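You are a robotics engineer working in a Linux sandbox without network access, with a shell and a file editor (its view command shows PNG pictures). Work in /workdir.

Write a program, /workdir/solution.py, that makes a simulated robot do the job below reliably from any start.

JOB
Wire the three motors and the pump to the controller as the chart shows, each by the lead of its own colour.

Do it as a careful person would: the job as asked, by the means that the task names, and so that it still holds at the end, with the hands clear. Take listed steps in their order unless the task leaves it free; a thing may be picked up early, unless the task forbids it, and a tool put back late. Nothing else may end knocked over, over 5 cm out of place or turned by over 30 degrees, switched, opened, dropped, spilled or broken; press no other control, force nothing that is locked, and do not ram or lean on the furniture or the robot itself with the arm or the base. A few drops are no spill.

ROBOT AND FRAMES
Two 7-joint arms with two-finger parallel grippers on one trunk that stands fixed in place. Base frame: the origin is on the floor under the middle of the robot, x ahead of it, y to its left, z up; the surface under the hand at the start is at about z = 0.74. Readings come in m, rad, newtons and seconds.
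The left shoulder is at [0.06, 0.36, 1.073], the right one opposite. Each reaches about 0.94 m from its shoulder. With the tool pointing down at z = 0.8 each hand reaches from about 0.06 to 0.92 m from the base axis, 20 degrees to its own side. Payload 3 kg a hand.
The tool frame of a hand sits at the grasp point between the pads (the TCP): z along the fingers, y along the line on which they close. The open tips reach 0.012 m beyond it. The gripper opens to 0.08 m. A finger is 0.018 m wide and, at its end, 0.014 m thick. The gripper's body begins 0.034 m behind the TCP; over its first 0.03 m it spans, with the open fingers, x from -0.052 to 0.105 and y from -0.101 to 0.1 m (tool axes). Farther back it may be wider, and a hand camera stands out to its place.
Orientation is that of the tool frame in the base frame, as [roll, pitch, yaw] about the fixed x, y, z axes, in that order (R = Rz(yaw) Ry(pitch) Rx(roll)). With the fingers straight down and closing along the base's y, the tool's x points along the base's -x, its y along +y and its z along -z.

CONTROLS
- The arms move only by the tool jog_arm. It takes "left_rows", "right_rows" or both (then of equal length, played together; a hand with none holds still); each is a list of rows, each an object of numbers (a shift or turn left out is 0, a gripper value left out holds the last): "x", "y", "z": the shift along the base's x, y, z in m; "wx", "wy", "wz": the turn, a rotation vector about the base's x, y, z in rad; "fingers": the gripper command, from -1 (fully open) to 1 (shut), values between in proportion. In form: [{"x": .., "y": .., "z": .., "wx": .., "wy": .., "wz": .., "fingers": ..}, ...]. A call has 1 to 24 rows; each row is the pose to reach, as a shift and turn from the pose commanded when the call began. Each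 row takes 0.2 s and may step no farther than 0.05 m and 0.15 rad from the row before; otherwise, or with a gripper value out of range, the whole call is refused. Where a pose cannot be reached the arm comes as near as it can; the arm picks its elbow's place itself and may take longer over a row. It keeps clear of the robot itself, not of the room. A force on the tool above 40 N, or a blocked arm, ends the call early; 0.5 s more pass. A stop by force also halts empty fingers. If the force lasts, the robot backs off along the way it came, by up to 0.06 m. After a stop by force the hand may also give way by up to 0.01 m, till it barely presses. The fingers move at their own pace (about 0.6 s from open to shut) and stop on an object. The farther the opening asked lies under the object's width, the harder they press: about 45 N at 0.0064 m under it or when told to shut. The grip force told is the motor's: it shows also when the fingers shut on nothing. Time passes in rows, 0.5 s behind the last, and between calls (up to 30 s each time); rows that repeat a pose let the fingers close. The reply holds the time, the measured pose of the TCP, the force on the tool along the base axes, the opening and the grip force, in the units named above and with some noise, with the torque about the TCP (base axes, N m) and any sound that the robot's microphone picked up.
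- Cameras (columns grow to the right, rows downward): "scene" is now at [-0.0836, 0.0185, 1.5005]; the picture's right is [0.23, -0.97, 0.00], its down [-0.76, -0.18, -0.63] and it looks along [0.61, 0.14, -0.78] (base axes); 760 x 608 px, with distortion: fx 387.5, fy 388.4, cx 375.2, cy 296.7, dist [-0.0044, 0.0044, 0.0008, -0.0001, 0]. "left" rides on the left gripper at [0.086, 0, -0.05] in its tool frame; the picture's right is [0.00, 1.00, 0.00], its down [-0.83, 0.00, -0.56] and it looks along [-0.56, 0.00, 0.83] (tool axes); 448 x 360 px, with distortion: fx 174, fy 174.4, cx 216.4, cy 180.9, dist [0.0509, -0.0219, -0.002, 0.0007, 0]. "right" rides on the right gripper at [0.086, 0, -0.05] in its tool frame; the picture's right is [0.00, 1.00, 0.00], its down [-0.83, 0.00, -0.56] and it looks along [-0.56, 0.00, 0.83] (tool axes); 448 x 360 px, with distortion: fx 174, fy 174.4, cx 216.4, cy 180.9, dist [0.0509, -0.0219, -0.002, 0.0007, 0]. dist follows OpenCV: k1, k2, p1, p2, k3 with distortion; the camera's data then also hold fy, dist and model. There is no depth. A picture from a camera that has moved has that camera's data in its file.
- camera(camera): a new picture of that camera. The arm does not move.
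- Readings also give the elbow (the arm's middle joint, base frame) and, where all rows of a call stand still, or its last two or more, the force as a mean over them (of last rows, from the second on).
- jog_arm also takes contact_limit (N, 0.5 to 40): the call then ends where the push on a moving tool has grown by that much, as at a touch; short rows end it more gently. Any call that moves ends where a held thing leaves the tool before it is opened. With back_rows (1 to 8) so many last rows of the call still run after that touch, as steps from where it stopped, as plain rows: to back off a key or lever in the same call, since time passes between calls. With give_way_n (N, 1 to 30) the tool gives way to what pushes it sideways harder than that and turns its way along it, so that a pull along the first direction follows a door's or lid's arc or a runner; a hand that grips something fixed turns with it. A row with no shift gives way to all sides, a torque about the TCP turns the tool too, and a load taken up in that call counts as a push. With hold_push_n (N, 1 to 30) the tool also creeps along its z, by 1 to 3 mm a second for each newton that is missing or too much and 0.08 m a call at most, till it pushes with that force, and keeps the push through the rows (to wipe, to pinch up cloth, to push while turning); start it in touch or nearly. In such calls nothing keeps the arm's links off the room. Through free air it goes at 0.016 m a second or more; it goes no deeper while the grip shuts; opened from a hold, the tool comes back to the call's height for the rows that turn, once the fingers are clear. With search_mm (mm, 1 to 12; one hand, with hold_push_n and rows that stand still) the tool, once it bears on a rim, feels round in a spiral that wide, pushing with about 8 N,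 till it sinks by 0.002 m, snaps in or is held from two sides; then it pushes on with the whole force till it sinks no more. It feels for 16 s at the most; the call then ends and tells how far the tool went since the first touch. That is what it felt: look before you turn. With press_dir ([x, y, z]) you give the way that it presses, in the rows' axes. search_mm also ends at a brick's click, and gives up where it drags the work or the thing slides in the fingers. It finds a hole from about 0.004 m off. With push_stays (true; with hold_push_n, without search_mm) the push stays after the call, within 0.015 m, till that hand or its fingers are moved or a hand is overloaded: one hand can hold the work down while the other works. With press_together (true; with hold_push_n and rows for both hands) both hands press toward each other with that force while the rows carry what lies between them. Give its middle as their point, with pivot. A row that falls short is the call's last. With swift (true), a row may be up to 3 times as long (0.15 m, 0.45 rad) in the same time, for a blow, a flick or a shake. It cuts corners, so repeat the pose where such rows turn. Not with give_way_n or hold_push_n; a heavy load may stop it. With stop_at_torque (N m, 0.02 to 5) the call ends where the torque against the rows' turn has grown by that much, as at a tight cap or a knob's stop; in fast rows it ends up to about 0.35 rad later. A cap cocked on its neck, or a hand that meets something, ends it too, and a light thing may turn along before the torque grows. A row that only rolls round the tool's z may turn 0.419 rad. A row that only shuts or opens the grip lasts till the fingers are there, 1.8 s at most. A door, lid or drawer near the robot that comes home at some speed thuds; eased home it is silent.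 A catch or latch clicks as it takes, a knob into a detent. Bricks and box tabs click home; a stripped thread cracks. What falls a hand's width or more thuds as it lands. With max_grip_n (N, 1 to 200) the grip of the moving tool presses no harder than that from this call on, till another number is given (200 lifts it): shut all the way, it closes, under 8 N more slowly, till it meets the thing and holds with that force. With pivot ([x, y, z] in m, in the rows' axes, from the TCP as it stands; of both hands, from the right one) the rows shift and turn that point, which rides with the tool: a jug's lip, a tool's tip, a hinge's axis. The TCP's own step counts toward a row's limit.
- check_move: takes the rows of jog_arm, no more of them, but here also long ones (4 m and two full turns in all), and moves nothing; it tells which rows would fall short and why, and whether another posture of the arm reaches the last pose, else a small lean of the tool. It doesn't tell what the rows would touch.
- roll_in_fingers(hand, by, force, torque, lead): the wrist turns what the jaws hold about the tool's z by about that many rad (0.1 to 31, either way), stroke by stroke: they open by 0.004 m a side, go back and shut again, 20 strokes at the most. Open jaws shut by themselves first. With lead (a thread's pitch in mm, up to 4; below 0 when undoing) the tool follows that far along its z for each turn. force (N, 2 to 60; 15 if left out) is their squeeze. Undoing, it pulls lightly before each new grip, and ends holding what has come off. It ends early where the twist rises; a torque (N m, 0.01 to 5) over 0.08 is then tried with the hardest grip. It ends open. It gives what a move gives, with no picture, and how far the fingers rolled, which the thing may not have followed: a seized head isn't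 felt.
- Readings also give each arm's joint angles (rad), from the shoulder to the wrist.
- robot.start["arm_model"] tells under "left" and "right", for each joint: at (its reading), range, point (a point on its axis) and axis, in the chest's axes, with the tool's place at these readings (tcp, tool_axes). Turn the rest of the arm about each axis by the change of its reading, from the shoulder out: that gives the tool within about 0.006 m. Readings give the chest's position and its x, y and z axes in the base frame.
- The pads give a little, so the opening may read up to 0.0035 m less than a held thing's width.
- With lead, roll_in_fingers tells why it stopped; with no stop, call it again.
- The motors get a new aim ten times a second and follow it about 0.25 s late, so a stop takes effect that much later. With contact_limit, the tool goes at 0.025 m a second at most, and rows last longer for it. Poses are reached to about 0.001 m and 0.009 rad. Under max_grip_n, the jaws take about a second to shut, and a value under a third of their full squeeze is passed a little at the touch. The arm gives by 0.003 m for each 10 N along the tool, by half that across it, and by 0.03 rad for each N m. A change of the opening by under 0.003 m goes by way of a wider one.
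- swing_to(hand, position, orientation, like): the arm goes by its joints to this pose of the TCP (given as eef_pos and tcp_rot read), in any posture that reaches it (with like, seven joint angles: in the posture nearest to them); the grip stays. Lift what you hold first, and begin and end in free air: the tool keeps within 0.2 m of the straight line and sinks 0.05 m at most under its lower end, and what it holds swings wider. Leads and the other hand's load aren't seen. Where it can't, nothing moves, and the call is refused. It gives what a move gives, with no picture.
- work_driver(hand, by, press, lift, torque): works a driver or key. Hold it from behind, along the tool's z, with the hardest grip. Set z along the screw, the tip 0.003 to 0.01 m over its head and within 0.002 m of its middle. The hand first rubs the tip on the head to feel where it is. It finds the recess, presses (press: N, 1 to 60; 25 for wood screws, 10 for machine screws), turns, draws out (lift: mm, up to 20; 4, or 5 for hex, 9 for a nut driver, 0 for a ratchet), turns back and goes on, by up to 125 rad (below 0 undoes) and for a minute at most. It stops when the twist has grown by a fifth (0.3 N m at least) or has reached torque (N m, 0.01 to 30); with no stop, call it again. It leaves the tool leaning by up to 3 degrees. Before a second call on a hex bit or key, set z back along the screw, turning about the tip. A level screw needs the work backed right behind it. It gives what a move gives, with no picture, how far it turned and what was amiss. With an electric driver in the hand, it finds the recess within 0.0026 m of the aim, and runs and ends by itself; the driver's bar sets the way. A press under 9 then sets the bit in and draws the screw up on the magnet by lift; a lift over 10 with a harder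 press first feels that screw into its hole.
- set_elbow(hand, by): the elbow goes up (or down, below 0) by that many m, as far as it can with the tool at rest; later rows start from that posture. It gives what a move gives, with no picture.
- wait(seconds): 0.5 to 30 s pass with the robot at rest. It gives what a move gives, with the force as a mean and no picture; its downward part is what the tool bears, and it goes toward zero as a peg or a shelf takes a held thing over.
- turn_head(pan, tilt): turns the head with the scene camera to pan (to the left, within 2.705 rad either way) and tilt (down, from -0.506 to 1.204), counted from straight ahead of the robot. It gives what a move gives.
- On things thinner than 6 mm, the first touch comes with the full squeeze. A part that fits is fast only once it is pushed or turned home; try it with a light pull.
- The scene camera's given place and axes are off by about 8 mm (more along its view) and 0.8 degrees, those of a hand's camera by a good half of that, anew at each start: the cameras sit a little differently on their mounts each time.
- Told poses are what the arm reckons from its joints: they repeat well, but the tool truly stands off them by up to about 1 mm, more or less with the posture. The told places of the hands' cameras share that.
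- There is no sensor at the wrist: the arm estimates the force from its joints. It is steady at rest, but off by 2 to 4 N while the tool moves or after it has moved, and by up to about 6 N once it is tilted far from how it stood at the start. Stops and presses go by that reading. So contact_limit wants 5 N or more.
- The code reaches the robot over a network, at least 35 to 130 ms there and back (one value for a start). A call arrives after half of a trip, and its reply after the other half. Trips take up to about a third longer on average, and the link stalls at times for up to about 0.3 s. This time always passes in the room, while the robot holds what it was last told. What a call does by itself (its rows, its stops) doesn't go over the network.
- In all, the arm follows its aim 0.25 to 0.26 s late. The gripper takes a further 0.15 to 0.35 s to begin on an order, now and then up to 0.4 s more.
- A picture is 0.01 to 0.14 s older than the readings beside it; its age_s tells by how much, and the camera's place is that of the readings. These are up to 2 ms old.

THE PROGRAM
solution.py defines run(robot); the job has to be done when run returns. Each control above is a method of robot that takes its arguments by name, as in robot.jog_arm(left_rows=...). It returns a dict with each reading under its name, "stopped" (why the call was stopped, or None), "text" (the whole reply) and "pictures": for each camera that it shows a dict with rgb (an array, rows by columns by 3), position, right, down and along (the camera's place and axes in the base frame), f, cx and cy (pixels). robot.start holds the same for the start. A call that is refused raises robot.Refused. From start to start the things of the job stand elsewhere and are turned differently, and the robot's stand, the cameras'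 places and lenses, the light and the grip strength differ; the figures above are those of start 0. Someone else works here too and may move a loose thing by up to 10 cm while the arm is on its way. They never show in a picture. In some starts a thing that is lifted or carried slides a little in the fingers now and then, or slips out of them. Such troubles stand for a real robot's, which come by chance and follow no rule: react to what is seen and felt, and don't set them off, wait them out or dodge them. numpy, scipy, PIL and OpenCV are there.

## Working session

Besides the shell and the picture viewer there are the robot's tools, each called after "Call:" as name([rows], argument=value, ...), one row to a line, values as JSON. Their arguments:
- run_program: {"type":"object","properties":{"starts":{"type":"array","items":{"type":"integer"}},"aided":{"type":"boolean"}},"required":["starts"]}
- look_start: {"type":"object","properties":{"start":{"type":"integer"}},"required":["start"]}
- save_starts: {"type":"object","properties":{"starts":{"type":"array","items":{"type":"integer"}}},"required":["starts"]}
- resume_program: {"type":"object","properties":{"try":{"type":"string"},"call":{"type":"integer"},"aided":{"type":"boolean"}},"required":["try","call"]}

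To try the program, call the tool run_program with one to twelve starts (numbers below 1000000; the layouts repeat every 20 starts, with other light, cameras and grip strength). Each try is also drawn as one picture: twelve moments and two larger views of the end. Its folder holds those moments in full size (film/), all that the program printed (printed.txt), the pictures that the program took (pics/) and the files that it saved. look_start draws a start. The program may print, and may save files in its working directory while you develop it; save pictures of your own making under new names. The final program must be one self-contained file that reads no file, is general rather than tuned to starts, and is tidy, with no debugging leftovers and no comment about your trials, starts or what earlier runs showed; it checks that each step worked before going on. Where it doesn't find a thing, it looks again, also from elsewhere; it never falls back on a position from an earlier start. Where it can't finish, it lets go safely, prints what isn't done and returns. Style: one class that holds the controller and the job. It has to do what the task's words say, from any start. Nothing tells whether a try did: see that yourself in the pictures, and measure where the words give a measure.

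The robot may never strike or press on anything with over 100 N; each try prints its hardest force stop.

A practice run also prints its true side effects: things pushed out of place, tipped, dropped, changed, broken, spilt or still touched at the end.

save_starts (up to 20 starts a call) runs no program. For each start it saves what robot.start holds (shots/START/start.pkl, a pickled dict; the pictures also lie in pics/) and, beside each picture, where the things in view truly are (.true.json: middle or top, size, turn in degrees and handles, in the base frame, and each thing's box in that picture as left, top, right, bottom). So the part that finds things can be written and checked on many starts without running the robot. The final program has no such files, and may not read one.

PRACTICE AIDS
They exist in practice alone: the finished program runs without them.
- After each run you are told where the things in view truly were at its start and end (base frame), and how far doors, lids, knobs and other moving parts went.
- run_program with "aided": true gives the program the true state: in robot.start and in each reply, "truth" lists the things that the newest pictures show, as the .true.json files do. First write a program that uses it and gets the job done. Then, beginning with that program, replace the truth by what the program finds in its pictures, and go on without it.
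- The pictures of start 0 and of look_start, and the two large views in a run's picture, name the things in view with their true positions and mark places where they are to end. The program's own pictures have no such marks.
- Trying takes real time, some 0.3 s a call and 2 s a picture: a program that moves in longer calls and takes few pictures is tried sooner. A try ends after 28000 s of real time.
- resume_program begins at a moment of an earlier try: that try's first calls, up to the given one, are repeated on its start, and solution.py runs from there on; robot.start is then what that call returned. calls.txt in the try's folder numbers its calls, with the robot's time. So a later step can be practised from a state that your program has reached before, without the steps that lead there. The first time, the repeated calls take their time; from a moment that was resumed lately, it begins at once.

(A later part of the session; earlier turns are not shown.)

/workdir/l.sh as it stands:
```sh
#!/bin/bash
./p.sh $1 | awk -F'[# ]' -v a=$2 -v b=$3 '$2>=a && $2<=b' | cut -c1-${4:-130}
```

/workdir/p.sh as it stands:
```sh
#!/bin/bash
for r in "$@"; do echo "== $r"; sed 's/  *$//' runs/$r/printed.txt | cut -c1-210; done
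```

```bash
cd /workdir && wc -l src/*.py && cat src/c_job.py
```

```text
   485 src/a_vision.py
   388 src/b_control.py
   713 src/c_job.py
    93 src/x_cal.py
    97 src/x_dev.py
   103 src/x_ex2.py
   103 src/x_exp.py
     8 src/x_peek.py
   119 src/x_res.py
    28 src/x_survey.py
    19 src/x_wrist.py
     4 src/z_run.py
  2160 total

    def open_sockets(self, colour=None):
        return [socket for socket in self.sockets if not socket.filled and colour in (None, socket.colour)]

    def mate(self, socket):
        """The socket at the other end of the same lead."""
        return next(other for other in self.sockets if other.colour == socket.colour and other is not socket)

    def home(self, hand, socket):
        """The plug as it sits in a socket, by the measure of one hand."""
        return Record(colour=socket.colour, centre=socket.places[hand] - BODY[1, 0] * self.inward,
                      axes=self.stand.axes, yaw=yaw_of(self.inward))

    # ------------------------------------------------------------ finding plugs

    def socket_groups(self):
        """The sockets that one picture shows, each group with the hand to take it and its place along the stand."""
        nearer = "left" if self.stand.centre[1] > 0 else "right"
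        groups = ((self.sockets[:2], "right"), (self.sockets[2:6], nearer), (self.sockets[6:], "left"))
        return [(group, hand, np.mean([in_frame(self.stand, socket.centre)[1] for socket in group]))
                for group, hand in groups]

    def inspect_sockets(self):
        """See which of the plugs that were pushed home sit there."""
        for group, hand, middle in self.socket_groups():
            doubtful = [socket for socket in group if socket.pushed]
            for aside in (0, 0.04, -0.04):
                if doubtful:
                    self.use(hand)
                    view = self.look_from(hand, self.at_stand(0.05, middle + aside, 0.13, tilt=-0.1))
                    for socket in doubtful:
                        socket.cover = mouth_cover(view, self.home(hand, socket))
                        socket.filled = socket.cover > COVER_AJAR
                    doubtful = [socket for socket in doubtful if not socket.filled]

    def gauge_plugs(self):
        """See from straight above which of the seated plugs stand proud of their neighbours."""
        for group, hand, middle in self.socket_groups()[::-1]:
            self.use(hand)
            view = self.look_from(hand, self.at_stand(0.095, middle, 0.13, yaw=-np.pi * SIDE[hand]))
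            plugs = [fit_seated_plug(view, self.home(hand, socket)) for socket in group]
            for socket, plug in zip(group, plugs):
                socket.proud = any((other.centre - plug.centre) @ self.inward > 0.0015 and other.fit > 0.35
                                   for other in plugs)

    def survey_plugs(self):
        """Look over the bench, from more places and from nearer as long as a loose plug is missing."""
        places = [(0.11, left, 0.18) for left in (0, 0.17, -0.17)]
        places += itertools.product((0.03, 0.15), (0.09, -0.09), [0.115])
        found = []
        for count, place in enumerate(places):
            view = self.look_from(self.active, self.at_stand(*place, tilt=-0.2))
            if count == 0:
                self.overview, self.crossings = view, find_crossings(view, self.grid)
            found += [plug for plug in find_plugs(view, self.grid)
                      if plug.score > (0.82 if in_frame(self.stand, plug.centre)[0] < -0.03 else 1.05)]
            self.plugs = []
            for plug in sorted(found, key=attrgetter("score"), reverse=True):
                rivals = [apart(plug, other) for other in self.plugs if other.colour == plug.colour]
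                if len(rivals) < len(self.open_sockets(plug.colour)) and min(rivals, default=1) > 0.014:
                    self.plugs.append(plug)
            if sum(plug.score > (1.15 if count < 2 else 0.95) for plug in self.plugs) == len(self.open_sockets()):
                break

    def find_again(self, view, plug):
        """Update a plug from a new picture; false if it is no longer about there."""
        for span in (6, 20):
            seen = match_plug(view, plug.colour, plug.centre, span)
            if seen.score > (1.25 if span < 10 else 0.87) and min(self.plugs, key=lambda p: apart(p, seen)) is plug:
                vars(plug).update(vars(match_plug(view, plug.colour, seen.centre, 6)))
                return True
        return False

    # ------------------------------------------------------------ planning

    def devices(self):
        return [(self.stand, box) for box in DEVICES]

    def obstacles(self, target):
        """All that the hand has to keep off while it takes the target."""
        boxes = self.devices() + [(socket, SEATED) for socket in self.sockets if socket.filled]
        return boxes + [(plug, box) for plug in self.plugs if plug is not target for box in (BODY, NOSE, BOOT)]

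    def seat_pose(self, hand, plug, grip, socket):
        """The tool pose that has the plug home in the socket, or None if the arm cannot get there."""
        home, square = self.home(hand, socket), Record(**{**vars(grip), "skew": 0})
        seat, start = grip_pose(hand, home, square), grip_pose(hand, plug, grip)
        if seat is None or abs(seat[3] - start[3] - wrapped(home.yaw - plug.yaw)) > 1:
            return None
        return seat if is_clear(seat, 0.018, self.devices(), 0.001) else None

    def cables_at(self, plug, cables, pose, points, heights):
        """The share of tool points that would come down on a cable at any of the heights."""
        flat = in_world(tool_frame(pose), points) * [1, 1, 0]
        layers = flat + (self.stand.centre[2] + np.array(heights))[:, None, None] * UP
        return sample(cables, project(plug.view, layers)).mean()

    def entry(self, plug, grasp, cables, obstacles):
        """Where to lower the fingers so that they brush other cables aside, and what that way costs."""
        grip = grasp.grip

        def overhang(pose):
            if in_frame(self.stand, pose[:3])[0] < -0.12:
                return 0.0
            return 40 * self.cables_at(plug, cables, pose, np.vstack([grip.gap, grip.soles]), [0.02, 0.035])

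        best, over_plug = grasp.pose, grip.gap[np.abs(grip.gap[:, 1]) < 0.009]
        least = (overhang(best) + 40 * self.cables_at(plug, cables, best, over_plug, [0.014])
                 + 10 * self.cables_at(plug, cables, best, grip.gap, [0.014]))
        for way in (1, -1):
            for distance in np.arange(0.01, 0.055, 0.01):
                pose, cost = shifted(grasp.pose, way * distance * heading(grasp.pose[3])), 0.5 + 60 * distance
                if cost > least or spare_reach(grasp.hand, pose) < 0 or not is_clear(pose, grip.opening, obstacles):
                    break
                cost += overhang(pose) + 90 * self.cables_at(plug, cables, pose, grip.gap, [0.003, 0.014, 0.03])
                if cost < least:
                    best, least = pose, cost
        return best, least

    def best_grasp(self, plug, grips, obstacles, socket=None, margin=0.002, like=None):
        """The cheapest clear grasp; with a socket, one from which the plug can be pushed into it."""
        cables, best, least = stray_cables(plug), None, np.inf
        misses = [miss for miss in self.misses if miss.colour == plug.colour and apart(miss, plug) < 0.02]
        for grip, hand in itertools.product(grips, socket.places if socket else SIDE):
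            if grip.cost >= least:
                break
            pose = grip_pose(hand, plug, grip)
            seat = self.seat_pose(hand, plug, grip, socket) if socket and pose is not None else pose
            if seat is None:
                continue
            cost = grip.cost + 0.1 * (hand != self.active)
            cost += sum(miss.cost for miss in misses if miss.applies(grip))
            cost += 20 * max(0.0, 0.025 - min(spare_reach(hand, pose), spare_reach(hand, seat)))
            cost += 2 * bool(like and (hand != like.hand or abs(pose[3] - like.pose[3]) > 1))
            cost += self.cables_at(plug, cables, pose, grip.soles, [0.003]) * (40 if grip.floor < 0.004 else 3)
            lowest = in_frame(self.stand, in_world(tool_frame(pose), PALM))[:, 2].min()
            if cost < least and lowest > 0.008 and is_clear(pose, grip.opening, obstacles, margin):
                grasp = Record(hand=hand, grip=grip, pose=pose, seat=seat)
                grasp.entry, risk = self.entry(plug, grasp, cables, obstacles)
                grasp.cost = cost + risk
                if grasp.cost < least:
                    best, least = grasp, grasp.cost
        return best

    def plan_grasp(self, plug, socket=None, like=None):
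        """A grasp for wiring the plug to a socket or, without one, just for moving it."""
        grips = SQUARE_GRIPS if socket else CARRYING_GRIPS
        return self.best_grasp(plug, grips, self.obstacles(plug), socket, like=like)

    def clutter(self, spot, length, width):
        """The share of the ground round a spot that is not bare bench."""
        ground = in_world(spot, lattice([[-length, -width, -0.004], [length, width, -0.004]], 0.002))
        return 1 - sample(self.overview.layers["wood"], project(self.overview, ground[None])).mean()

    def free_spot(self, plug, socket, grasp):
        """The tool pose at which the grasp can lay the plug to be wired from there, or None."""
        obstacles = self.obstacles(plug)
        twins = [other for other in self.plugs if other.colour == plug.colour and other is not plug]
        bend, spots = bend_of(plug), []
        for centre in in_world(self.stand, lattice([[-0.23, -0.27, 0.007], [-0.095, 0.33, 0.007]], 0.015)):
            yaw = plug.yaw + np.clip(wrapped(yaw_of(centre - bend) - plug.yaw), -0.6, 0.6)
            spot = Record(colour=plug.colour, centre=centre, axes=turned(yaw), yaw=yaw, view=self.overview)
            crossed = any(in_frame(twin, centre)[1] * in_frame(twin, plug.centre)[1] < 0 for twin in twins)
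            spot.cost = (0.5 * apart(spot, plug) + abs(LEAD_LENGTH / 2 - np.linalg.norm(centre - bend))
                         + self.clutter(spot, 0.024, 0.03) + 0.15 * crossed)
            if all(apart(spot, other) > (0.025 if other is plug else 0.05) for other in self.plugs):
                spots.append(spot)
        for spot in sorted(spots, key=attrgetter("cost")):
            pose = grip_pose(grasp.hand, spot, grasp.grip)
            if (pose is not None and abs(pose[3] - grasp.pose[3]) < 1
                    and is_clear(pose, grasp.grip.opening, obstacles, 0.006)
                    and self.best_grasp(spot, PLAIN_GRIPS, obstacles, socket, margin=0.014)):
                return pose
        return None

    def landing(self, thing, gap):
        """A clear place on the bench, about abreast of a thing and so far in front of the sockets."""
        aim = np.array([-gap, np.clip(in_frame(self.stand, thing.centre)[1], -0.29, 0.29), 0.007])
        spots = [Record(centre=in_world(self.stand, aim + shift), axes=self.stand.axes, miss=np.linalg.norm(shift))
                 for shift in lattice([[-0.02, -0.08, 0], [0.02, 0.08, 0]], 0.02)]
        return min(spots, key=lambda spot: self.clutter(spot, 0.045, 0.05) + 0.5 * spot.miss).centre

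    # ------------------------------------------------------------ handling

    def is_empty(self, hand):
        """Whether the shut fingers have lost their plug."""
        return self.opening(hand) < 0.004

    def holds(self, grasp):
        return grasp.grip.widths[0] < self.opening(grasp.hand) < grasp.grip.widths[1]

    def holds_rolled(self, grasp):
        """Whether a plug is held by its flats or across its edges, as a twisted cable may present it."""
        return 0.0125 < self.opening(grasp.hand) < 0.0235 and not self.holds(grasp)

    def let_go(self, hand, opening):
        self.grip(hand, max(opening, self.opening(hand) + 0.005))
        self.rise(hand, 0.04)

    def note_miss(self, plug, cost, applies=bool):
        """Make some grips, or all of them, dearer on a plug for as long as it lies there."""
        self.misses.append(Record(colour=plug.colour, centre=plug.centre, applies=applies, cost=cost))

    def close_on(self, plug, grasp, any_roll=False):
        """Lower the open fingers at the entry, go to the grasp and shut them; true if they hold."""
        hand, opening = grasp.hand, grasp.grip.opening
        self.use(hand)
        if self.travel(hand, shifted(grasp.entry, 0.025 * UP), opening=opening):
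            sweep = [shifted(pose, max(0.002 - grasp.grip.floor, 0) * UP) for pose in (grasp.entry, grasp.pose)]
            self.move(hand, *sweep, grasp.pose, contact_limit=8)
        if np.linalg.norm(self.tool(hand).centre - grasp.pose[:3]) < 0.003:
            self.grip(hand, 0)
            if self.holds(grasp) or (any_roll and self.holds_rolled(grasp)):
                return True
        self.note_miss(plug, 3, lambda grip: grip.widths == grasp.grip.widths)
        self.let_go(hand, opening)
        return False

    def grip_at(self, socket):
        """The grip for the plug in a socket, which is narrow if another plug sits next to it."""
        crowded = any(other.pushed and 0 < apart(other, socket) < 0.05 for other in self.sockets)
        return NARROW_GRIP if crowded else PLAIN_GRIPS[0]

    def close_on_seated(self, socket, goal):
        """Grasp the plug in a socket with a hand that can push it into the goal; the grasp, or None."""
        grip = self.grip_at(socket)
        for hand in (self.active, other_hand(self.active)):
            if hand in socket.places and hand in goal.places:
                pose, seat = (grip_pose(hand, self.home(hand, place), grip) for place in (socket, goal))
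                grasp = Record(hand=hand, grip=grip, pose=pose, entry=pose, seat=seat)
                if pose is not None and seat is not None and self.close_on(socket, grasp):
                    return grasp
        return None

    def aim(self, plug, socket, grasp):
        """Plan a grasp anew after a close look from above it; None if the plug or the grasp is gone."""
        for _ in range(3):
            self.use(grasp.hand)
            above = grasp.pose[:3] * [1, 1, 0] + 0.025 * heading(grasp.pose[3]) + (BENCH_Z + LOOK_HEIGHT) * UP
            view = self.look_from(grasp.hand, np.r_[above, grasp.pose[3], min(grasp.pose[4], 0) / 2])
            plug.confirmed = self.find_again(view, plug)
            if not plug.confirmed:
                self.note_miss(plug, 6)
                return None
            grasp, before = self.plan_grasp(plug, socket, like=grasp), grasp
            if not grasp or (grasp.hand == before.hand and abs(grasp.pose[3] - before.pose[3]) < 1):
                break
        return grasp

    def draw_out(self, plug, grasp):
        """Lift a grasped plug in such a way that cables lying on its nose or its tail slide off."""
        nose, hand = heading(plug.yaw), grasp.hand
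        brushed = (grasp.pose - grasp.entry)[:3] @ nose
< truncated lines 267-448 >
...y the held plug down in front of its socket, pointing at it."""
        spot = self.landing(socket, 0.14 if self.mate(socket).filled else 0.1)
        pose = shifted(grasp.seat, spot - self.home(grasp.hand, socket).centre)
        pose = within_reach(grasp.hand, pose)
        self.lay_down(grasp, pose, 0.075, socket)

    def connect(self, grasp, socket):
        """Take the held plug to its socket and push it home, or else put it down again."""
        hand = grasp.hand
        waiting = shifted(grasp.seat, self.stand.axes @ [-0.065, 0.035 * SIDE[hand], 0.025])
        if self.holds_rolled(grasp) and grasp.grip.turn == 0:
            self.turn_over(grasp, socket)
        for _ in range(2):
            arrived = self.travel(hand, waiting, 0.075, speed=0.12)
            seat = self.true_seat(grasp, socket) if arrived and self.holds(grasp) else None
            if seat is None:
                break
            if self.push_home(hand, seat):
                socket.pushed = socket.filled = True
                self.trouble[socket.colour] = 0
                self.let_go(hand, self.grip_at(socket).opening)
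                return
        self.lay_before(grasp, socket)

    def lift_loop(self, plug, grasp, socket):
        """Lift a half-wired lead's loop clear of the bench's corner, where it could catch."""
        top = bend_of(plug) + 0.05 * heading(plug.yaw) + 0.27 * UP
        if self.near_corner(plug, 0.05) and np.linalg.norm(top - self.mate(socket).centre) < LEAD_LENGTH - 0.05:
            self.move(grasp.hand, within_reach(grasp.hand, np.r_[top, grasp.pose[3:]]),
                      shifted(grasp.seat, 0.16 * UP - 0.1 * self.inward), speed=0.1)

    def press_home(self):
        """Feel for each plug that stands proud or does not look seated, and press it in again if it is there.

        While fewer plugs were heard to latch than are seen, the others are pressed as well.
        """
        def seated():
            return sum(socket.filled for socket in self.sockets)

        for socket in sorted((socket for socket in self.sockets if socket.pushed), key=attrgetter("cover")):
            doubtful = socket.proud or socket.cover < COVER_HOME or self.latched < seated()
            grasp = doubtful and self.close_on_seated(socket, socket)
            socket.proud = False
            if grasp:
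                self.feel_home(grasp.hand, search_mm=2)
                self.let_go(grasp.hand, grasp.grip.opening)
                socket.filled = True
        self.latched = seated()

    def begin_again(self, socket):
        """Take a lead's one seated plug over to its other socket, which draws out and untwists the loose end."""
        for goal in (self.mate(socket), socket):
            grasp = self.close_on_seated(socket, goal)
            if grasp:
                break
        else:
            return False
        self.move(grasp.hand, shifted(grasp.pose, -0.015 * self.inward), contact_limit=30)
        self.glide(grasp.hand, shifted(grasp.pose, -0.015 * self.inward),
                   shifted(grasp.pose, 0.025 * UP - 0.02 * self.inward),
                   shifted(grasp.pose, 0.05 * UP - 0.06 * self.inward), speed=0.07)
        socket.pushed = socket.filled = False
        astray = not self.pairings(socket.colour) and self.steps[socket.colour] > PATIENCE
        if astray or self.may_lift(socket.colour):
            self.lay_out(grasp, goal)
        self.connect(grasp, goal)
        return True

    def pull_out(self, colour, reach):
        """Draw a loose plug to open ground by the cable within so much of it; true if that was done."""
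        pulls = [Record(plug=plug, run=run, cost=3 * apart(run, plug) + self.clutter(run, 0.015, 0.025))
                 for plug in self.plugs if plug.colour == colour
                 for run in cable_runs(plug.view, colour, self.grid) if apart(run, plug) < reach]
        for pull in sorted(pulls, key=attrgetter("cost")):
            grasp = self.best_grasp(pull.run, CABLE_GRIPS, self.obstacles(pull.run))
            if grasp and grasp.cost < 3:
                break
        else:
            return False
        if not self.close_on(pull.run, grasp):
            return False
        goal = shifted(grasp.pose, self.landing(pull.plug, 0.14) - pull.plug.centre + 0.01 * UP)
        self.travel(grasp.hand, within_reach(grasp.hand, goal), 0.035, contact_limit=5)
        self.let_go(grasp.hand, grasp.grip.opening)
        return True

    # ------------------------------------------------------------ the job

    def pairings(self, colour):
        """A lead's loose plugs with the sockets that leave its cable untwisted, the device's end first.

        A plug that was laid down for a socket stays meant for it.
        """
        plugs = [plug for plug in self.plugs if plug.colour == colour]
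        sockets = self.open_sockets(colour)
        if len(plugs) == 2:
            left = np.cross(UP, plugs[0].axes[:, 0] + plugs[1].axes[:, 0])
            plugs.sort(key=lambda plug: plug.centre @ left)
            if any(socket.laid and apart(socket.laid, other) < min(apart(socket.laid, plug), 0.03)
                   for socket, plug, other in zip(sockets, plugs, plugs[::-1])):
                plugs.reverse()
        pairs = list(zip(plugs, sockets) if len(plugs) == 2 else itertools.product(plugs, sockets))
        return sorted(pairs, key=lambda pair: -apart(pair[1], self.stand))

    def near_corner(self, plug, margin=0.0):
        """Whether the lead's loop lies far out in front of an end of the stand."""
        gap, left, _ = np.abs(in_frame(self.stand, bend_of(plug)))
        return gap > 0.24 - margin and left > 0.27 - margin

    def lies_awry(self, plug, socket):
        """Whether carrying this plug straight to its socket could swing the lead astray or hook it round another."""
        if self.mate(socket).filled:
            return False
        ends = [other for other in self.plugs if other.colour == plug.colour]
        gaps = [-in_frame(self.stand, end.centre)[0] for end in ends if end is not plug]
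        doubles_back = in_frame(plug, socket.centre)[0] < 0
        return (self.near_corner(plug) or min(gaps, default=0) < 0.11
                or any(np.linalg.norm(bend_of(end) - socket.centre) > 0.37 for end in ends)
                or (doubles_back and any(self.crosses(other, plug.colour) for other in self.leads_with(0))))

    def crosses(self, upper, lower):
        """How often the lead of one colour passes over another; while both lie loose, earlier sightings count."""
        remembered = (upper, lower) in self.overlaps and {upper, lower} <= set(self.leads_with(2))
        return max(sum((crossing.upper, crossing.lower) == (upper, lower) for crossing in self.crossings), remembered)

    def anchors(self, colour):
        """The filled sockets of the half-wired leads that a loose lead was seen to lie over."""
        return [socket for socket in self.sockets if (colour, socket.colour) in self.overlaps
                and socket.filled and not self.mate(socket).filled and len(self.open_sockets(colour)) == 2]

    def are_woven(self, one, other):
        return self.crosses(one, other) > 0 and self.crosses(other, one) > 0

    def lies_under(self, colour, other):
        """Whether a lead passes under another, and at least as often as over it."""
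        return self.crosses(other, colour) >= max(self.crosses(colour, other), 1)

    def leads_with(self, loose_plugs):
        return [colour for colour in COLOURS if len(self.open_sockets(colour)) == loose_plugs]

    def may_lift(self, colour):
        """Whether a lead can be lifted whole without knotting round a wired lead or carrying off a loose one."""
        risky = self.leads_with(0) + [other for other in self.leads_with(2) if self.lies_under(colour, other)]
        return self.lifts_left[colour] > 0 and not any(self.are_woven(colour, other) for other in risky)

    def harm(self, first, later):
        """The trouble to be expected from wiring one lead before another.

        Its loop may fall on the other's plugs or where that is woven with a third lead, and
        it may have to be drawn out from under the other.
        """
        a, b = (socket.centre - 0.05 * self.inward for socket in self.sockets if socket.colour == first)
        bend = Record(centre=(a + b) / 2 - 0.18 * self.inward)
        loop = np.vstack([np.linspace(a, bend.centre, 30), np.linspace(b, bend.centre, 30)])
        covered = sum(np.exp(-(np.linalg.norm((loop - plug.centre)[:, :2], axis=1).min() / 0.05) ** 2)
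                      for plug in self.plugs if plug.colour == later)
        covered += sum(2 * (apart(crossing, bend) < LEAD_LENGTH / 2) for crossing in self.crossings
                       if crossing.lower == later and crossing.upper != first and self.are_woven(later, crossing.upper))
        lifted = any(self.lies_awry(*pair) for pair in self.pairings(first)[:1])
        return (covered + self.crosses(later, first) * (2.0 if self.are_woven(first, later) else 0.4)
                + lifted * (2.8 if self.lies_under(first, later) else 0.3))

    def next_lead(self):
        """The lead to work on: one that is begun, or else the first in the order that does the least harm."""
        def total_harm(order):
            return sum(harms[first, later] + 2 * (j - i) * self.are_woven(first, later)
                       for (i, first), (j, later) in itertools.combinations(enumerate(order), 2))

        colours = [colour for colour in COLOURS if self.open_sockets(colour)]
        harms = {pair: self.harm(*pair) for pair in itertools.permutations(colours, 2)}
        order = min(itertools.permutations(colours), key=total_harm)
        return min(order, key=lambda colour: (self.steps[colour] // STEPS_PER_TURN,
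                                              not (self.anchors(colour) and self.may_lift(colour)),
                                              len(self.open_sockets(colour)), colour != self.current))

    def next_step(self, colour):
        """The best step with a lead, if any: to wire one of its plugs (with a target) or to set it aside."""
        steps = []
        for rank, (plug, socket) in enumerate(self.pairings(colour)):
            for target, bias in ((socket, 5 * rank), (None, 5 * rank + 3)):
                grasp = self.plan_grasp(plug, target)
                if grasp:
                    steps.append(Record(plug=plug, socket=socket, target=target, grasp=grasp, cost=grasp.cost + bias))
        for step in sorted(steps, key=attrgetter("cost")):
            if step.target or self.free_spot(step.plug, step.socket, step.grasp) is not None:
                return step
        return None

    def carry_out(self, step, grasp):
        """Wire a grasped plug, or put it down better if it is not held well enough for that."""
        plug, socket = step.plug, step.socket
        self.draw_out(plug, grasp)
        if not step.target or not (self.holds(grasp) or self.holds_rolled(grasp)):
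            self.set_aside(plug, socket, grasp)
        elif self.true_seat(grasp, socket) is not None:
            if self.mate(socket).filled:
                self.lift_loop(plug, grasp, socket)
            elif (self.lies_awry(plug, socket) or self.anchors(plug.colour)) and self.may_lift(plug.colour):
                self.lay_out(grasp, socket)
            self.connect(grasp, socket)
        else:
            self.set_aside(plug, socket, grasp)
            plug.centre = np.r_[self.pose[grasp.hand][:2], plug.centre[2]]
            self.note_miss(plug, 1, lambda grip: grip.tilt == grasp.grip.tilt)
            self.note_miss(plug, 5, partial(leans_badly, self.held_pitch))

    def rescue(self, colour, step):
        """Take stronger measures if a lead has no good step or makes no headway; true if any was taken."""
        wired = [socket for socket in self.sockets if socket.colour == colour and socket.filled]
        stuck, stubborn = not step or step.cost > 10, wired and self.trouble[colour] > PATIENCE
        if stuck and not stubborn and self.pull_out(colour, 0.1 if wired else LEAD_LENGTH):
            return True
        return wired and (stuck or stubborn) and self.begin_again(wired[0])

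    def advance(self, colour):
        """Take the next step with a lead."""
        step = self.next_step(colour)
        self.current = colour
        self.steps[colour] += 1
        self.trouble[colour] += 1
        if self.rescue(colour, step):
            self.misses = []
            return
        grasp = step and self.aim(step.plug, step.target, step.grasp)
        if step and step.plug.confirmed and (not grasp or grasp.cost > step.grasp.cost + 2):
            step = self.next_step(colour)
            grasp = step and self.aim(step.plug, step.target, step.grasp)
        if grasp and self.close_on(step.plug, grasp, any_roll=True):
            self.carry_out(step, grasp)

    def free_hand(self):
        """Put down whatever the working hand still holds."""
        hand = self.active
        self.settle()
        self.adopt_measured(hand)
        if self.reply[hand + "_finger_force"] > 5:
            gap = -in_frame(self.stand, self.pose[hand][:3])[0]
            self.move(hand, shifted(self.pose[hand], min(gap - 0.12, 0) * self.inward), contact_limit=25)
            self.move(hand, np.r_[self.pose[hand][:2], BENCH_Z + 0.015, self.pose[hand][3:]], contact_limit=6)
            self.let_go(hand, 0.034)

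    def check_sockets(self):
        """Look at the sockets and press in what needs it; do so again if that may not have settled it."""
        for _ in range(3):
            self.popped = False
            self.inspect_sockets()
            if not self.open_sockets():
                self.gauge_plugs()
            flush = not any(socket.proud for socket in self.sockets)
            self.press_home()
            if flush and not self.popped:
                break

    def work(self):
        """Take a step with the lead whose turn it is, and check the sockets if there is reason to."""
        self.survey_plugs()
        self.overlaps |= {(crossing.upper, crossing.lower) for crossing in self.crossings}
        self.advance(self.next_lead())
        if self.popped or self.steps[self.current] % STEPS_PER_INSPECTION == 0 or not self.open_sockets():
            self.check_sockets()

    def wire(self):
        """Work until every lead is wired or given up."""
        for _ in range(len(COLOURS) * MOST_STEPS):
            try:
                self.work()
            except self.robot.Refused:
                self.free_hand()
            if all(self.steps[socket.colour] >= MOST_STEPS for socket in self.open_sockets()):
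                break

    def run(self):
        if self.survey_stand():
            self.wire()
            for socket in self.open_sockets():
                print(f"Not done: a {socket.colour} socket has no plug in it.")
        else:
            print("Not done: the sockets could not be found.")
        self.park(self.active)
```

```bash
cd /workdir && sed -n 260,452p src/c_job.py
```

```text
        if brushed < -0.005 or crossed[:20].any():
            shifts += [0.07 * UP + 0.07 * nose]
        tethers = [socket.centre for socket in self.sockets if socket.filled and socket.colour == plug.colour]
        way = [pose for pose in (shifted(grasp.pose, shift) for shift in shifts)
               if spare_reach(hand, pose) > 0 and is_clear(pose, self.opening(hand), self.obstacles(plug))
               and all(np.linalg.norm(pose[:3] - tether) < LEAD_LENGTH - 0.07 for tether in tethers)]
        if way:
            self.glide(hand, *way, speed=0.06)
        self.crossings = [crossing for crossing in self.crossings if crossing.upper != plug.colour
                          or box_distance(TAIL, in_frame(plug, crossing.centre)) > 0.02]

    def lay_down(self, grasp, pose, height, socket):
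        """Lay the held plug on the bench at a tool pose, for a socket; a hand that has lost it only draws back."""
        hand = grasp.hand
        if not self.is_empty(hand):
            self.travel(hand, shifted(pose, 0.015 * UP), height, speed=0.1)
        if not self.is_empty(hand):
            self.move(hand, pose, contact_limit=6)
            socket.laid, self.mate(socket).laid = self.tool(hand), None
        self.let_go(hand, grasp.grip.opening)

    def set_aside(self, plug, socket, grasp):
        """Move a grasped plug to where it can be grasped for wiring."""
        spot = self.free_spot(plug, socket, grasp)
        self.lay_down(grasp, grasp.pose if spot is None else spot, 0.05, socket)

    def tow(self, hand, pose, **options):
        """Carry a lead as near to a pose as the arm gets; false if the lead is caught or lost on the way."""
        self.move(hand, pose, **options)
        return not self.reply["stopped"]

    def lay_out(self, grasp, socket):
        """Lift the whole lead by the held plug and lay it down with its free end in the open.

        While it hangs, it is carried away from any half-wired lead that it may be hooked through.
        """
        hand, landing = grasp.hand, self.landing(self.mate(socket), 0.17)
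        turn = 1.7 * np.sign(in_frame(self.mate(socket), socket.centre)[1])
        away, top = heading(yaw_of(self.inward) + turn), LEAD_LENGTH + 0.05
        tilts = np.linspace(grasp.seat[4], -0.4 * np.sign(grasp.seat[4]), 12)

        def over(distance, height):
            point = landing + distance * away + height * UP
            poses = [np.r_[point, grasp.seat[3] + turn, tilt] for tilt in tilts]
            return within_reach(hand, max(poses, key=lambda pose: min(spare_reach(hand, pose), 0.005)))

        detours = [over(0.35 * np.sign((landing - anchor.centre) @ away), top)
                   for anchor in self.anchors(socket.colour)]
        self.lifts_left[socket.colour] -= 1
        self.overlaps = {pair for pair in self.overlaps if socket.colour not in pair}
        if not (self.glide(hand, shifted(self.pose[hand], 0.1 * UP), over(0, 0.22), speed=0.12)
                and self.tow(hand, over(0, top), contact_limit=6)
                and all(self.tow(hand, detour, contact_limit=6) and self.tow(hand, over(0, top), speed=0.1)
                        for detour in detours)):
            if not self.is_empty(hand):
                self.lifts_left[socket.colour] = 0
                self.glide(hand, over(0, 0.12), speed=0.1)
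            return
        arc = [over(0.48 * np.sin(angle), 0.48 * np.cos(angle)) for angle in (0.1, 0.4, 0.7, 1.05)]
        if not self.move(hand, *arc, speed=0.1) and not self.reply["stopped"]:
            self.untwist(hand, arc[-1])
        self.glide(hand, over(0.3, 0.1), speed=0.1)

    def is_entangled(self, hand, view):
        """Whether a hand's new picture shows a cable across one of its fingers."""
        fingers = in_world(self.tool(hand), both_fingers(FINGER_MIDLINE, self.opening(hand)))
        return sample(view.layers["lead"], project(view, fingers[None])).mean() > 0.045

    def held_plug(self, grasp, guess):
        """The held plug as the hand's camera sees it; it and the guess are in the tool frame.

        It is snagged if another cable lies across it, or if it sits flat while something keeps the fingers apart.
        """
        view, tool, rolled = self.look(grasp.hand), self.tool(grasp.hand), self.holds_rolled(grasp)
        rolls, play = ((np.pi / 2, 0.6, -0.6), 0.2) if rolled else ((0,), 0.01)
        freedom, best = [0.006, 0.003, 0.006, play, 0.3, 0.02], None
        for shift, pitch, roll in itertools.product((0, 0.003, -0.003), (0, 0.25, -0.25), rolls):
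            start = nudged(carried(guess, ORIGIN, tool), np.array([shift, 0, shift, 0, pitch, 0]))
            fitted = fit_plug(view, fit_plug(view, start, freedom, roll), freedom, roll)
            fitted.roll = roll + turn_between(start, fitted)[0]
            if best is None or fitted.fit > best.fit + 0.05:
                best = fitted
            if best.fit > 0.65:
                break
        body = silhouette(view, best, corners(BODY), 0) > 0
        best.snagged = ((view.layers["lead"] - view.layers[best.colour])[body].sum() > 0.04 * body.sum()
                        or (rolled and abs(best.roll) < 0.2) or self.is_entangled(grasp.hand, view))
        # The pads hide a little of the plug's width, which makes it seem farther off than it is.
        best.centre = best.centre + 0.018 * (view.centre - best.centre)
        return carried(best, tool, ORIGIN)

    def true_seat(self, grasp, socket):
        """The seating pose for the plug as it is seen to lie in the fingers; None if it lies badly."""
        home = self.home(grasp.hand, socket)
        meant = carried(home, tool_frame(grasp.seat), ORIGIN)
        seen = self.held_plug(grasp, meant)
        self.held_pitch = 0.0
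        if seen.snagged or seen.fit < 0.45:
            return None
        offset, self.held_pitch = in_frame(meant, seen.centre), turn_between(meant, seen)[1]
        if not -0.2 < abs(grasp.grip.tilt) + self.held_pitch < 0.7 or np.linalg.norm(offset) > 0.009:
            return None
        plug = nudged(meant, np.r_[offset, 0, self.held_pitch, 0])
        for short, slant in itertools.product((0, 0.004), (0, 0.05, -0.05, 0.1, -0.1)):
            tool = carried(ORIGIN, plug, nudged(home, np.array([0, 0, NOSE[1, 0] * slant, 0, slant, 0])))
            seat = np.r_[tool.centre, grasp.seat[3], np.arcsin(-tool.axes[2, 0])]
            if is_clear(shifted(seat, -short * self.inward), 0.018, self.devices(), 0.0005):
                return seat
        return None

    def spin_between(self, grasp, helper, pose):
        """Spin the plug that the helping hand holds at a pose until the grasp closes on its width."""
        spin = 0.0
        while spin < 3 and self.holds_rolled(grasp) and not self.is_empty(helper):
            by_flats = self.opening(grasp.hand) < grasp.grip.widths[0]
            spin = min(spin + (np.pi / 2 if by_flats else 0.4), 3)
            self.grip(grasp.hand, 0.034)
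            self.jog(helper, [pose] * 12, spin=spin)
            self.grip(grasp.hand, 0)
        self.jog(helper, [pose], 0.034, spin=spin)

    def turn_over(self, grasp, socket):
        """Hold a rolled plug up to the other hand, which takes it by the nose and turns it right.

        Each hand turns before it tilts and comes back the same way, so that its wrist does not flip over.
        """
        hand, helper = grasp.hand, other_hand(grasp.hand)
        place = (socket.centre + self.mate(socket).centre) * [0.5, 0.25, 0.5] - 0.13 * self.inward + 0.09 * UP
        slope, yaw = 0.7, SIDE[helper] * np.pi / 2
        level = np.r_[place, yaw, grasp.grip.tilt]
        if not self.travel(hand, np.r_[place, self.pose[hand][3:]], contact_limit=7):
            return
        held = self.held_plug(grasp, carried(self.home(hand, socket), tool_frame(grasp.seat), ORIGIN))
        if self.glide(hand, level, np.r_[place, yaw, grasp.grip.tilt + slope]) and self.holds_rolled(grasp):
            plug = carried(held, ORIGIN, self.tool(hand))
            taking = np.r_[plug.centre + (NOSE[:, 0].mean() + 0.01) * plug.axes[:, 0], -yaw, np.pi / 2 - slope]
            ready = shifted(taking, -0.03 * tool_axes(taking)[:, 2])
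            approach = [np.r_[ready[:3] + 0.08 * heading(yaw), -yaw, tilt] for tilt in (0.2, ready[4])]
            if self.glide(helper, *approach, ready, opening=0.034) and self.move(helper, taking, contact_limit=8):
                self.grip(helper, 0)
                self.spin_between(grasp, helper, taking)
                self.jog(helper, [ready] * 22)
            self.move(helper, *approach[::-1])
            self.park(helper)
        self.move(hand, level, np.r_[place, grasp.seat[3:]])

    def feel_home(self, hand, search_mm):
        """Feel for the socket's mouth with the held plug, and push on until it sinks no more."""
        self.jog(hand, [self.pose[hand]] * 9, hold_push_n=20, search_mm=search_mm, press_dir=self.inward.tolist())

    def push_on(self, hand, setback):
        """Take a plug that is half in farther back, so that the fingers clear the socket, and push again."""
        self.grip(hand, NARROW_GRIP.opening)
        self.move(hand, shifted(self.pose[hand], -setback * self.inward), speed=0.02)
        self.grip(hand, 0)
        if not self.is_empty(hand):
            self.feel_home(hand, search_mm=2)

    def push_home(self, hand, seat):
        """Push the held plug into the socket before it; true if it snapped in, else it is drawn back."""
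        before = shifted(seat, -0.017 * self.inward)
        latched = self.latched
        if self.glide(hand, shifted(before, 0.025 * UP), before, speed=0.07):
            self.move(hand, shifted(seat, 0.002 * self.inward), speed=0.01, contact_limit=10)
            if not self.is_empty(hand):
                self.feel_home(hand, search_mm=5)
        missing = (seat[:3] - self.tool(hand).centre) @ self.inward
        if self.latched <= latched and missing < 0.005 and not self.is_empty(hand):
            self.push_on(hand, max(missing, 0) + 0.003)
        if self.latched > latched:
            return True
        self.move(hand, shifted(self.pose[hand], -0.017 * self.inward), speed=0.04)
        return False

    def lay_before(self, grasp, socket):
        """Lay the held plug down in front of its socket, pointing at it."""
        spot = self.landing(socket, 0.14 if self.mate(socket).filled else 0.1)
        pose = shifted(grasp.seat, spot - self.home(grasp.hand, socket).centre)
        pose = within_reach(grasp.hand, pose)
        self.lay_down(grasp, pose, 0.075, socket)

    def connect(self, grasp, socket):
        """Take the held plug to its socket and push it home, or else put it down again."""
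        hand = grasp.hand
        waiting = shifted(grasp.seat, self.stand.axes @ [-0.065, 0.035 * SIDE[hand], 0.025])
        if self.holds_rolled(grasp) and grasp.grip.turn == 0:
            self.turn_over(grasp, socket)
        for _ in range(2):
            arrived = self.travel(hand, waiting, 0.075, speed=0.12)
            seat = self.true_seat(grasp, socket) if arrived and self.holds(grasp) else None
            if seat is None:
                break
            if self.push_home(hand, seat):
```

```bash
cd /workdir && ./l.sh 080_start495 0 490 170 | cut -c1-170 | head -220
```

```text
== 080_start495
#18    ~ SWING [-2.6  1.   2.1  2.6 -0.9  1.3  0. ] [ 0.1 -0.6 -0.7  2.7 -0.5  1.  -0.3]
#61 stand [0.679 0.109 0.74 ] 0.11 L-R [-0.7 -0.6 -0.3]
#64 S b(83,-53)72 b(45,-72)70 g(188,-120)92 g(167,-123)92 r(206,20)-84 r(160,8)-94 y(141,96)-50 y(105,112)-54
#71  grasp g L t90 ti0.00 fl11 op38 c2.0 (169,-123) 23.0
#72  lay (163,-65)
#82 S b(83,-53)74 b(45,-72)72 g(160,-65)92 g(189,-116)78 r(206,20)-84 r(160,8)-94 y(141,96)-50 y(105,113)-54
#91  grasp g R t0 ti0.18 c0.0 (161,-69) 17.4
#98   push [0.6 -0.4 0.7] f0.75[-1.1 0.2 -0.1 -0] q -2.1 -1.4
#104    ~ SWING [ 0.7 -1.2 -1.1  2.6 -1.   1.5  0.2] [ 0.1 -0.6 -0.7  2.7 -0.5  1.  -0.3]
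#109 S b(83,-52)74 b(44,-71)70 g(188,-152)62 r(206,20)-86 r(160,8)-90 y(142,97)-50 y(106,114)-52
#117  grasp g R t0 ti0.18 c0.0 (191,-157) 17.4
#128   push [0.6 0.8 -1.2] f0.56[-0.0 0.3 -1.1 2] q 0.2 -0.5
#135 S b(45,-71)66 b(84,-52)72 r(160,9)-94 r(206,21)-86 y(105,114)-54 y(142,97)-50
#141  grasp y R t0 ti0.05 fl5 op28 c2.4 (144,98) 17.8
#144  layout (150,-6)
#156   push [-0.1 -0.3 0.3] f0.73[-1.7 -0.0 1.5 2] q -0.4 0.4
#168 S b(44,-71)72 b(83,-51)72 r(162,7)-118 r(191,15)-124 y(162,35)56
#168  PULL yellow
#168  PULL False (151,119)
#168  UNPLUG yellow
#172  grasp y R t0 ti0.18 c0.0 (16,-179) 17.4
#173    ~ None ['heard: pop'] (32,-179,53)
#176  layout (170,-119)
#186   push [0.4 0.7 0.3] f0.66[-0.3 0.0 -0.4 -4] q -0.4 0.4
#198 I g1.31 . . g1.39 . y1.13 . . latched 3
#204 S b(45,-72)70 b(85,-52)72 r(190,14)-122 r(162,6)-116 y(175,-127)-84
#213  grasp y R t0 s0.17 ti0.05 fl5 c2.5 (174,-123) 17.4
#220   push [0.1 -0.4 0.6] f0.77[-0.3 0.0 -0.6 -0] q -0.0 0.0
#230 S b(44,-71)70 b(83,-52)72 r(189,14)-124 r(161,6)-118
#237  grasp r R t90 ti0.55 fl10 op38 c2.6 (162,6) 22.8
#238  lay (217,-50)
#253 S b(45,-71)70 b(83,-52)72 r(214,-50)-130 r(206,-0)-100
#263  grasp r L t0 ti0.18 c0.0 (212,-47) 17.5
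#267  layout (190,98)
#283   push [4.2 1.6 -0.1] f0.70[-1.2 -0.0 -2.1 -6] q 0.7 -0.8
#296 S b(44,-72)66 b(83,-54)72 r(142,70)-66
#304  grasp r L t0 ti0.18 c1.9 (144,72) 15.1
#328  TURN 17.5 f0.66[3.4 0.1 3.6 -2]
#335   push [0.8 1.2 -0.1] f0.64[2.2 0.1 5.4 0] q 2.2 1.2
#343    ~ SWING [-1.5 -0.7  0.8  2.7  0.6  1.  -1.1] [-0.2 -0.5 -0.5  2.7 -0.3  0.9 -0.4]
#353 S b(45,-72)70 b(84,-54)70
#353  PULL blue
#353  PULL False (110,170)
#364  grasp b L t-90 ti0.00 fl11 op38 c5.8 e-50 (82,-53) FAILED 0.0
#369 S b(42,-73)62 b(57,-65)60
#369  PULL blue
#369  PULL False (110,-0)
#372 S b(42,-73)62 b(57,-65)60
#372  PULL blue
#372  PULL False (110,-0)
#375 S b(42,-73)62 b(57,-65)60
#375  PULL blue
#375  PULL False (110,-0)
#378 S b(42,-73)62 b(57,-65)64
#378  PULL blue
#378  PULL False (110,-0)
#381 S b(42,-73)64 b(57,-65)60
#381  PULL blue
#381  PULL False (110,-0)
#395 I g1.35 y1.12 . g1.46 r1.26 y1.18 . r1.20 latched 6
#400 S b(42,-73)66 b(57,-65)64
#400  PULL blue
#400  PULL False (110,-0)
#405 S b(42,-73)66 b(57,-65)60
#405  PULL blue
#405  PULL False (110,-0)
#410 S b(42,-73)66 b(57,-65)64
#410  PULL blue
#410  PULL False (110,-0)
#415 S b(42,-73)66 b(56,-66)56
#415  PULL blue
#415  PULL False (110,-0)
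#420 S b(42,-72)66 b(57,-65)60
#420  PULL blue
#420  PULL False (110,-0)
#423 S b(42,-73)62 b(57,-65)60
#423  PULL blue
#423  PULL False (110,-0)
#442 I g1.37 y1.15 . g1.50 r1.28 y1.20 . r1.23 latched 6
#447 S b(42,-73)66 b(57,-65)64
#447  PULL blue
#447  PULL False (110,-0)
#452 S b(42,-73)64 b(57,-65)60
#452  PULL blue
#452  PULL False (110,-0)
#455 S b(42,-73)64 b(57,-65)60
#455  PULL blue
#455  PULL False (110,-0)
#458 S b(42,-73)64 b(57,-65)60
#458  PULL blue
#458  PULL False (110,-0)
#461 S b(42,-73)64 b(57,-65)60
#461  PULL blue
#461  PULL False (110,-0)
#464 S b(42,-73)64 b(57,-65)60
#464  PULL blue
#464  PULL False (110,-0)
#481 I g1.37 y1.13 . g1.53 r1.28 y1.20 . r1.23 latched 6
#484 S b(42,-73)66 b(57,-65)60
#484  PULL blue
#484  PULL False (110,-0)
#487 S b(42,-73)66 b(57,-65)60
#487  PULL blue
#487  PULL False (110,-0)
#490 end
```

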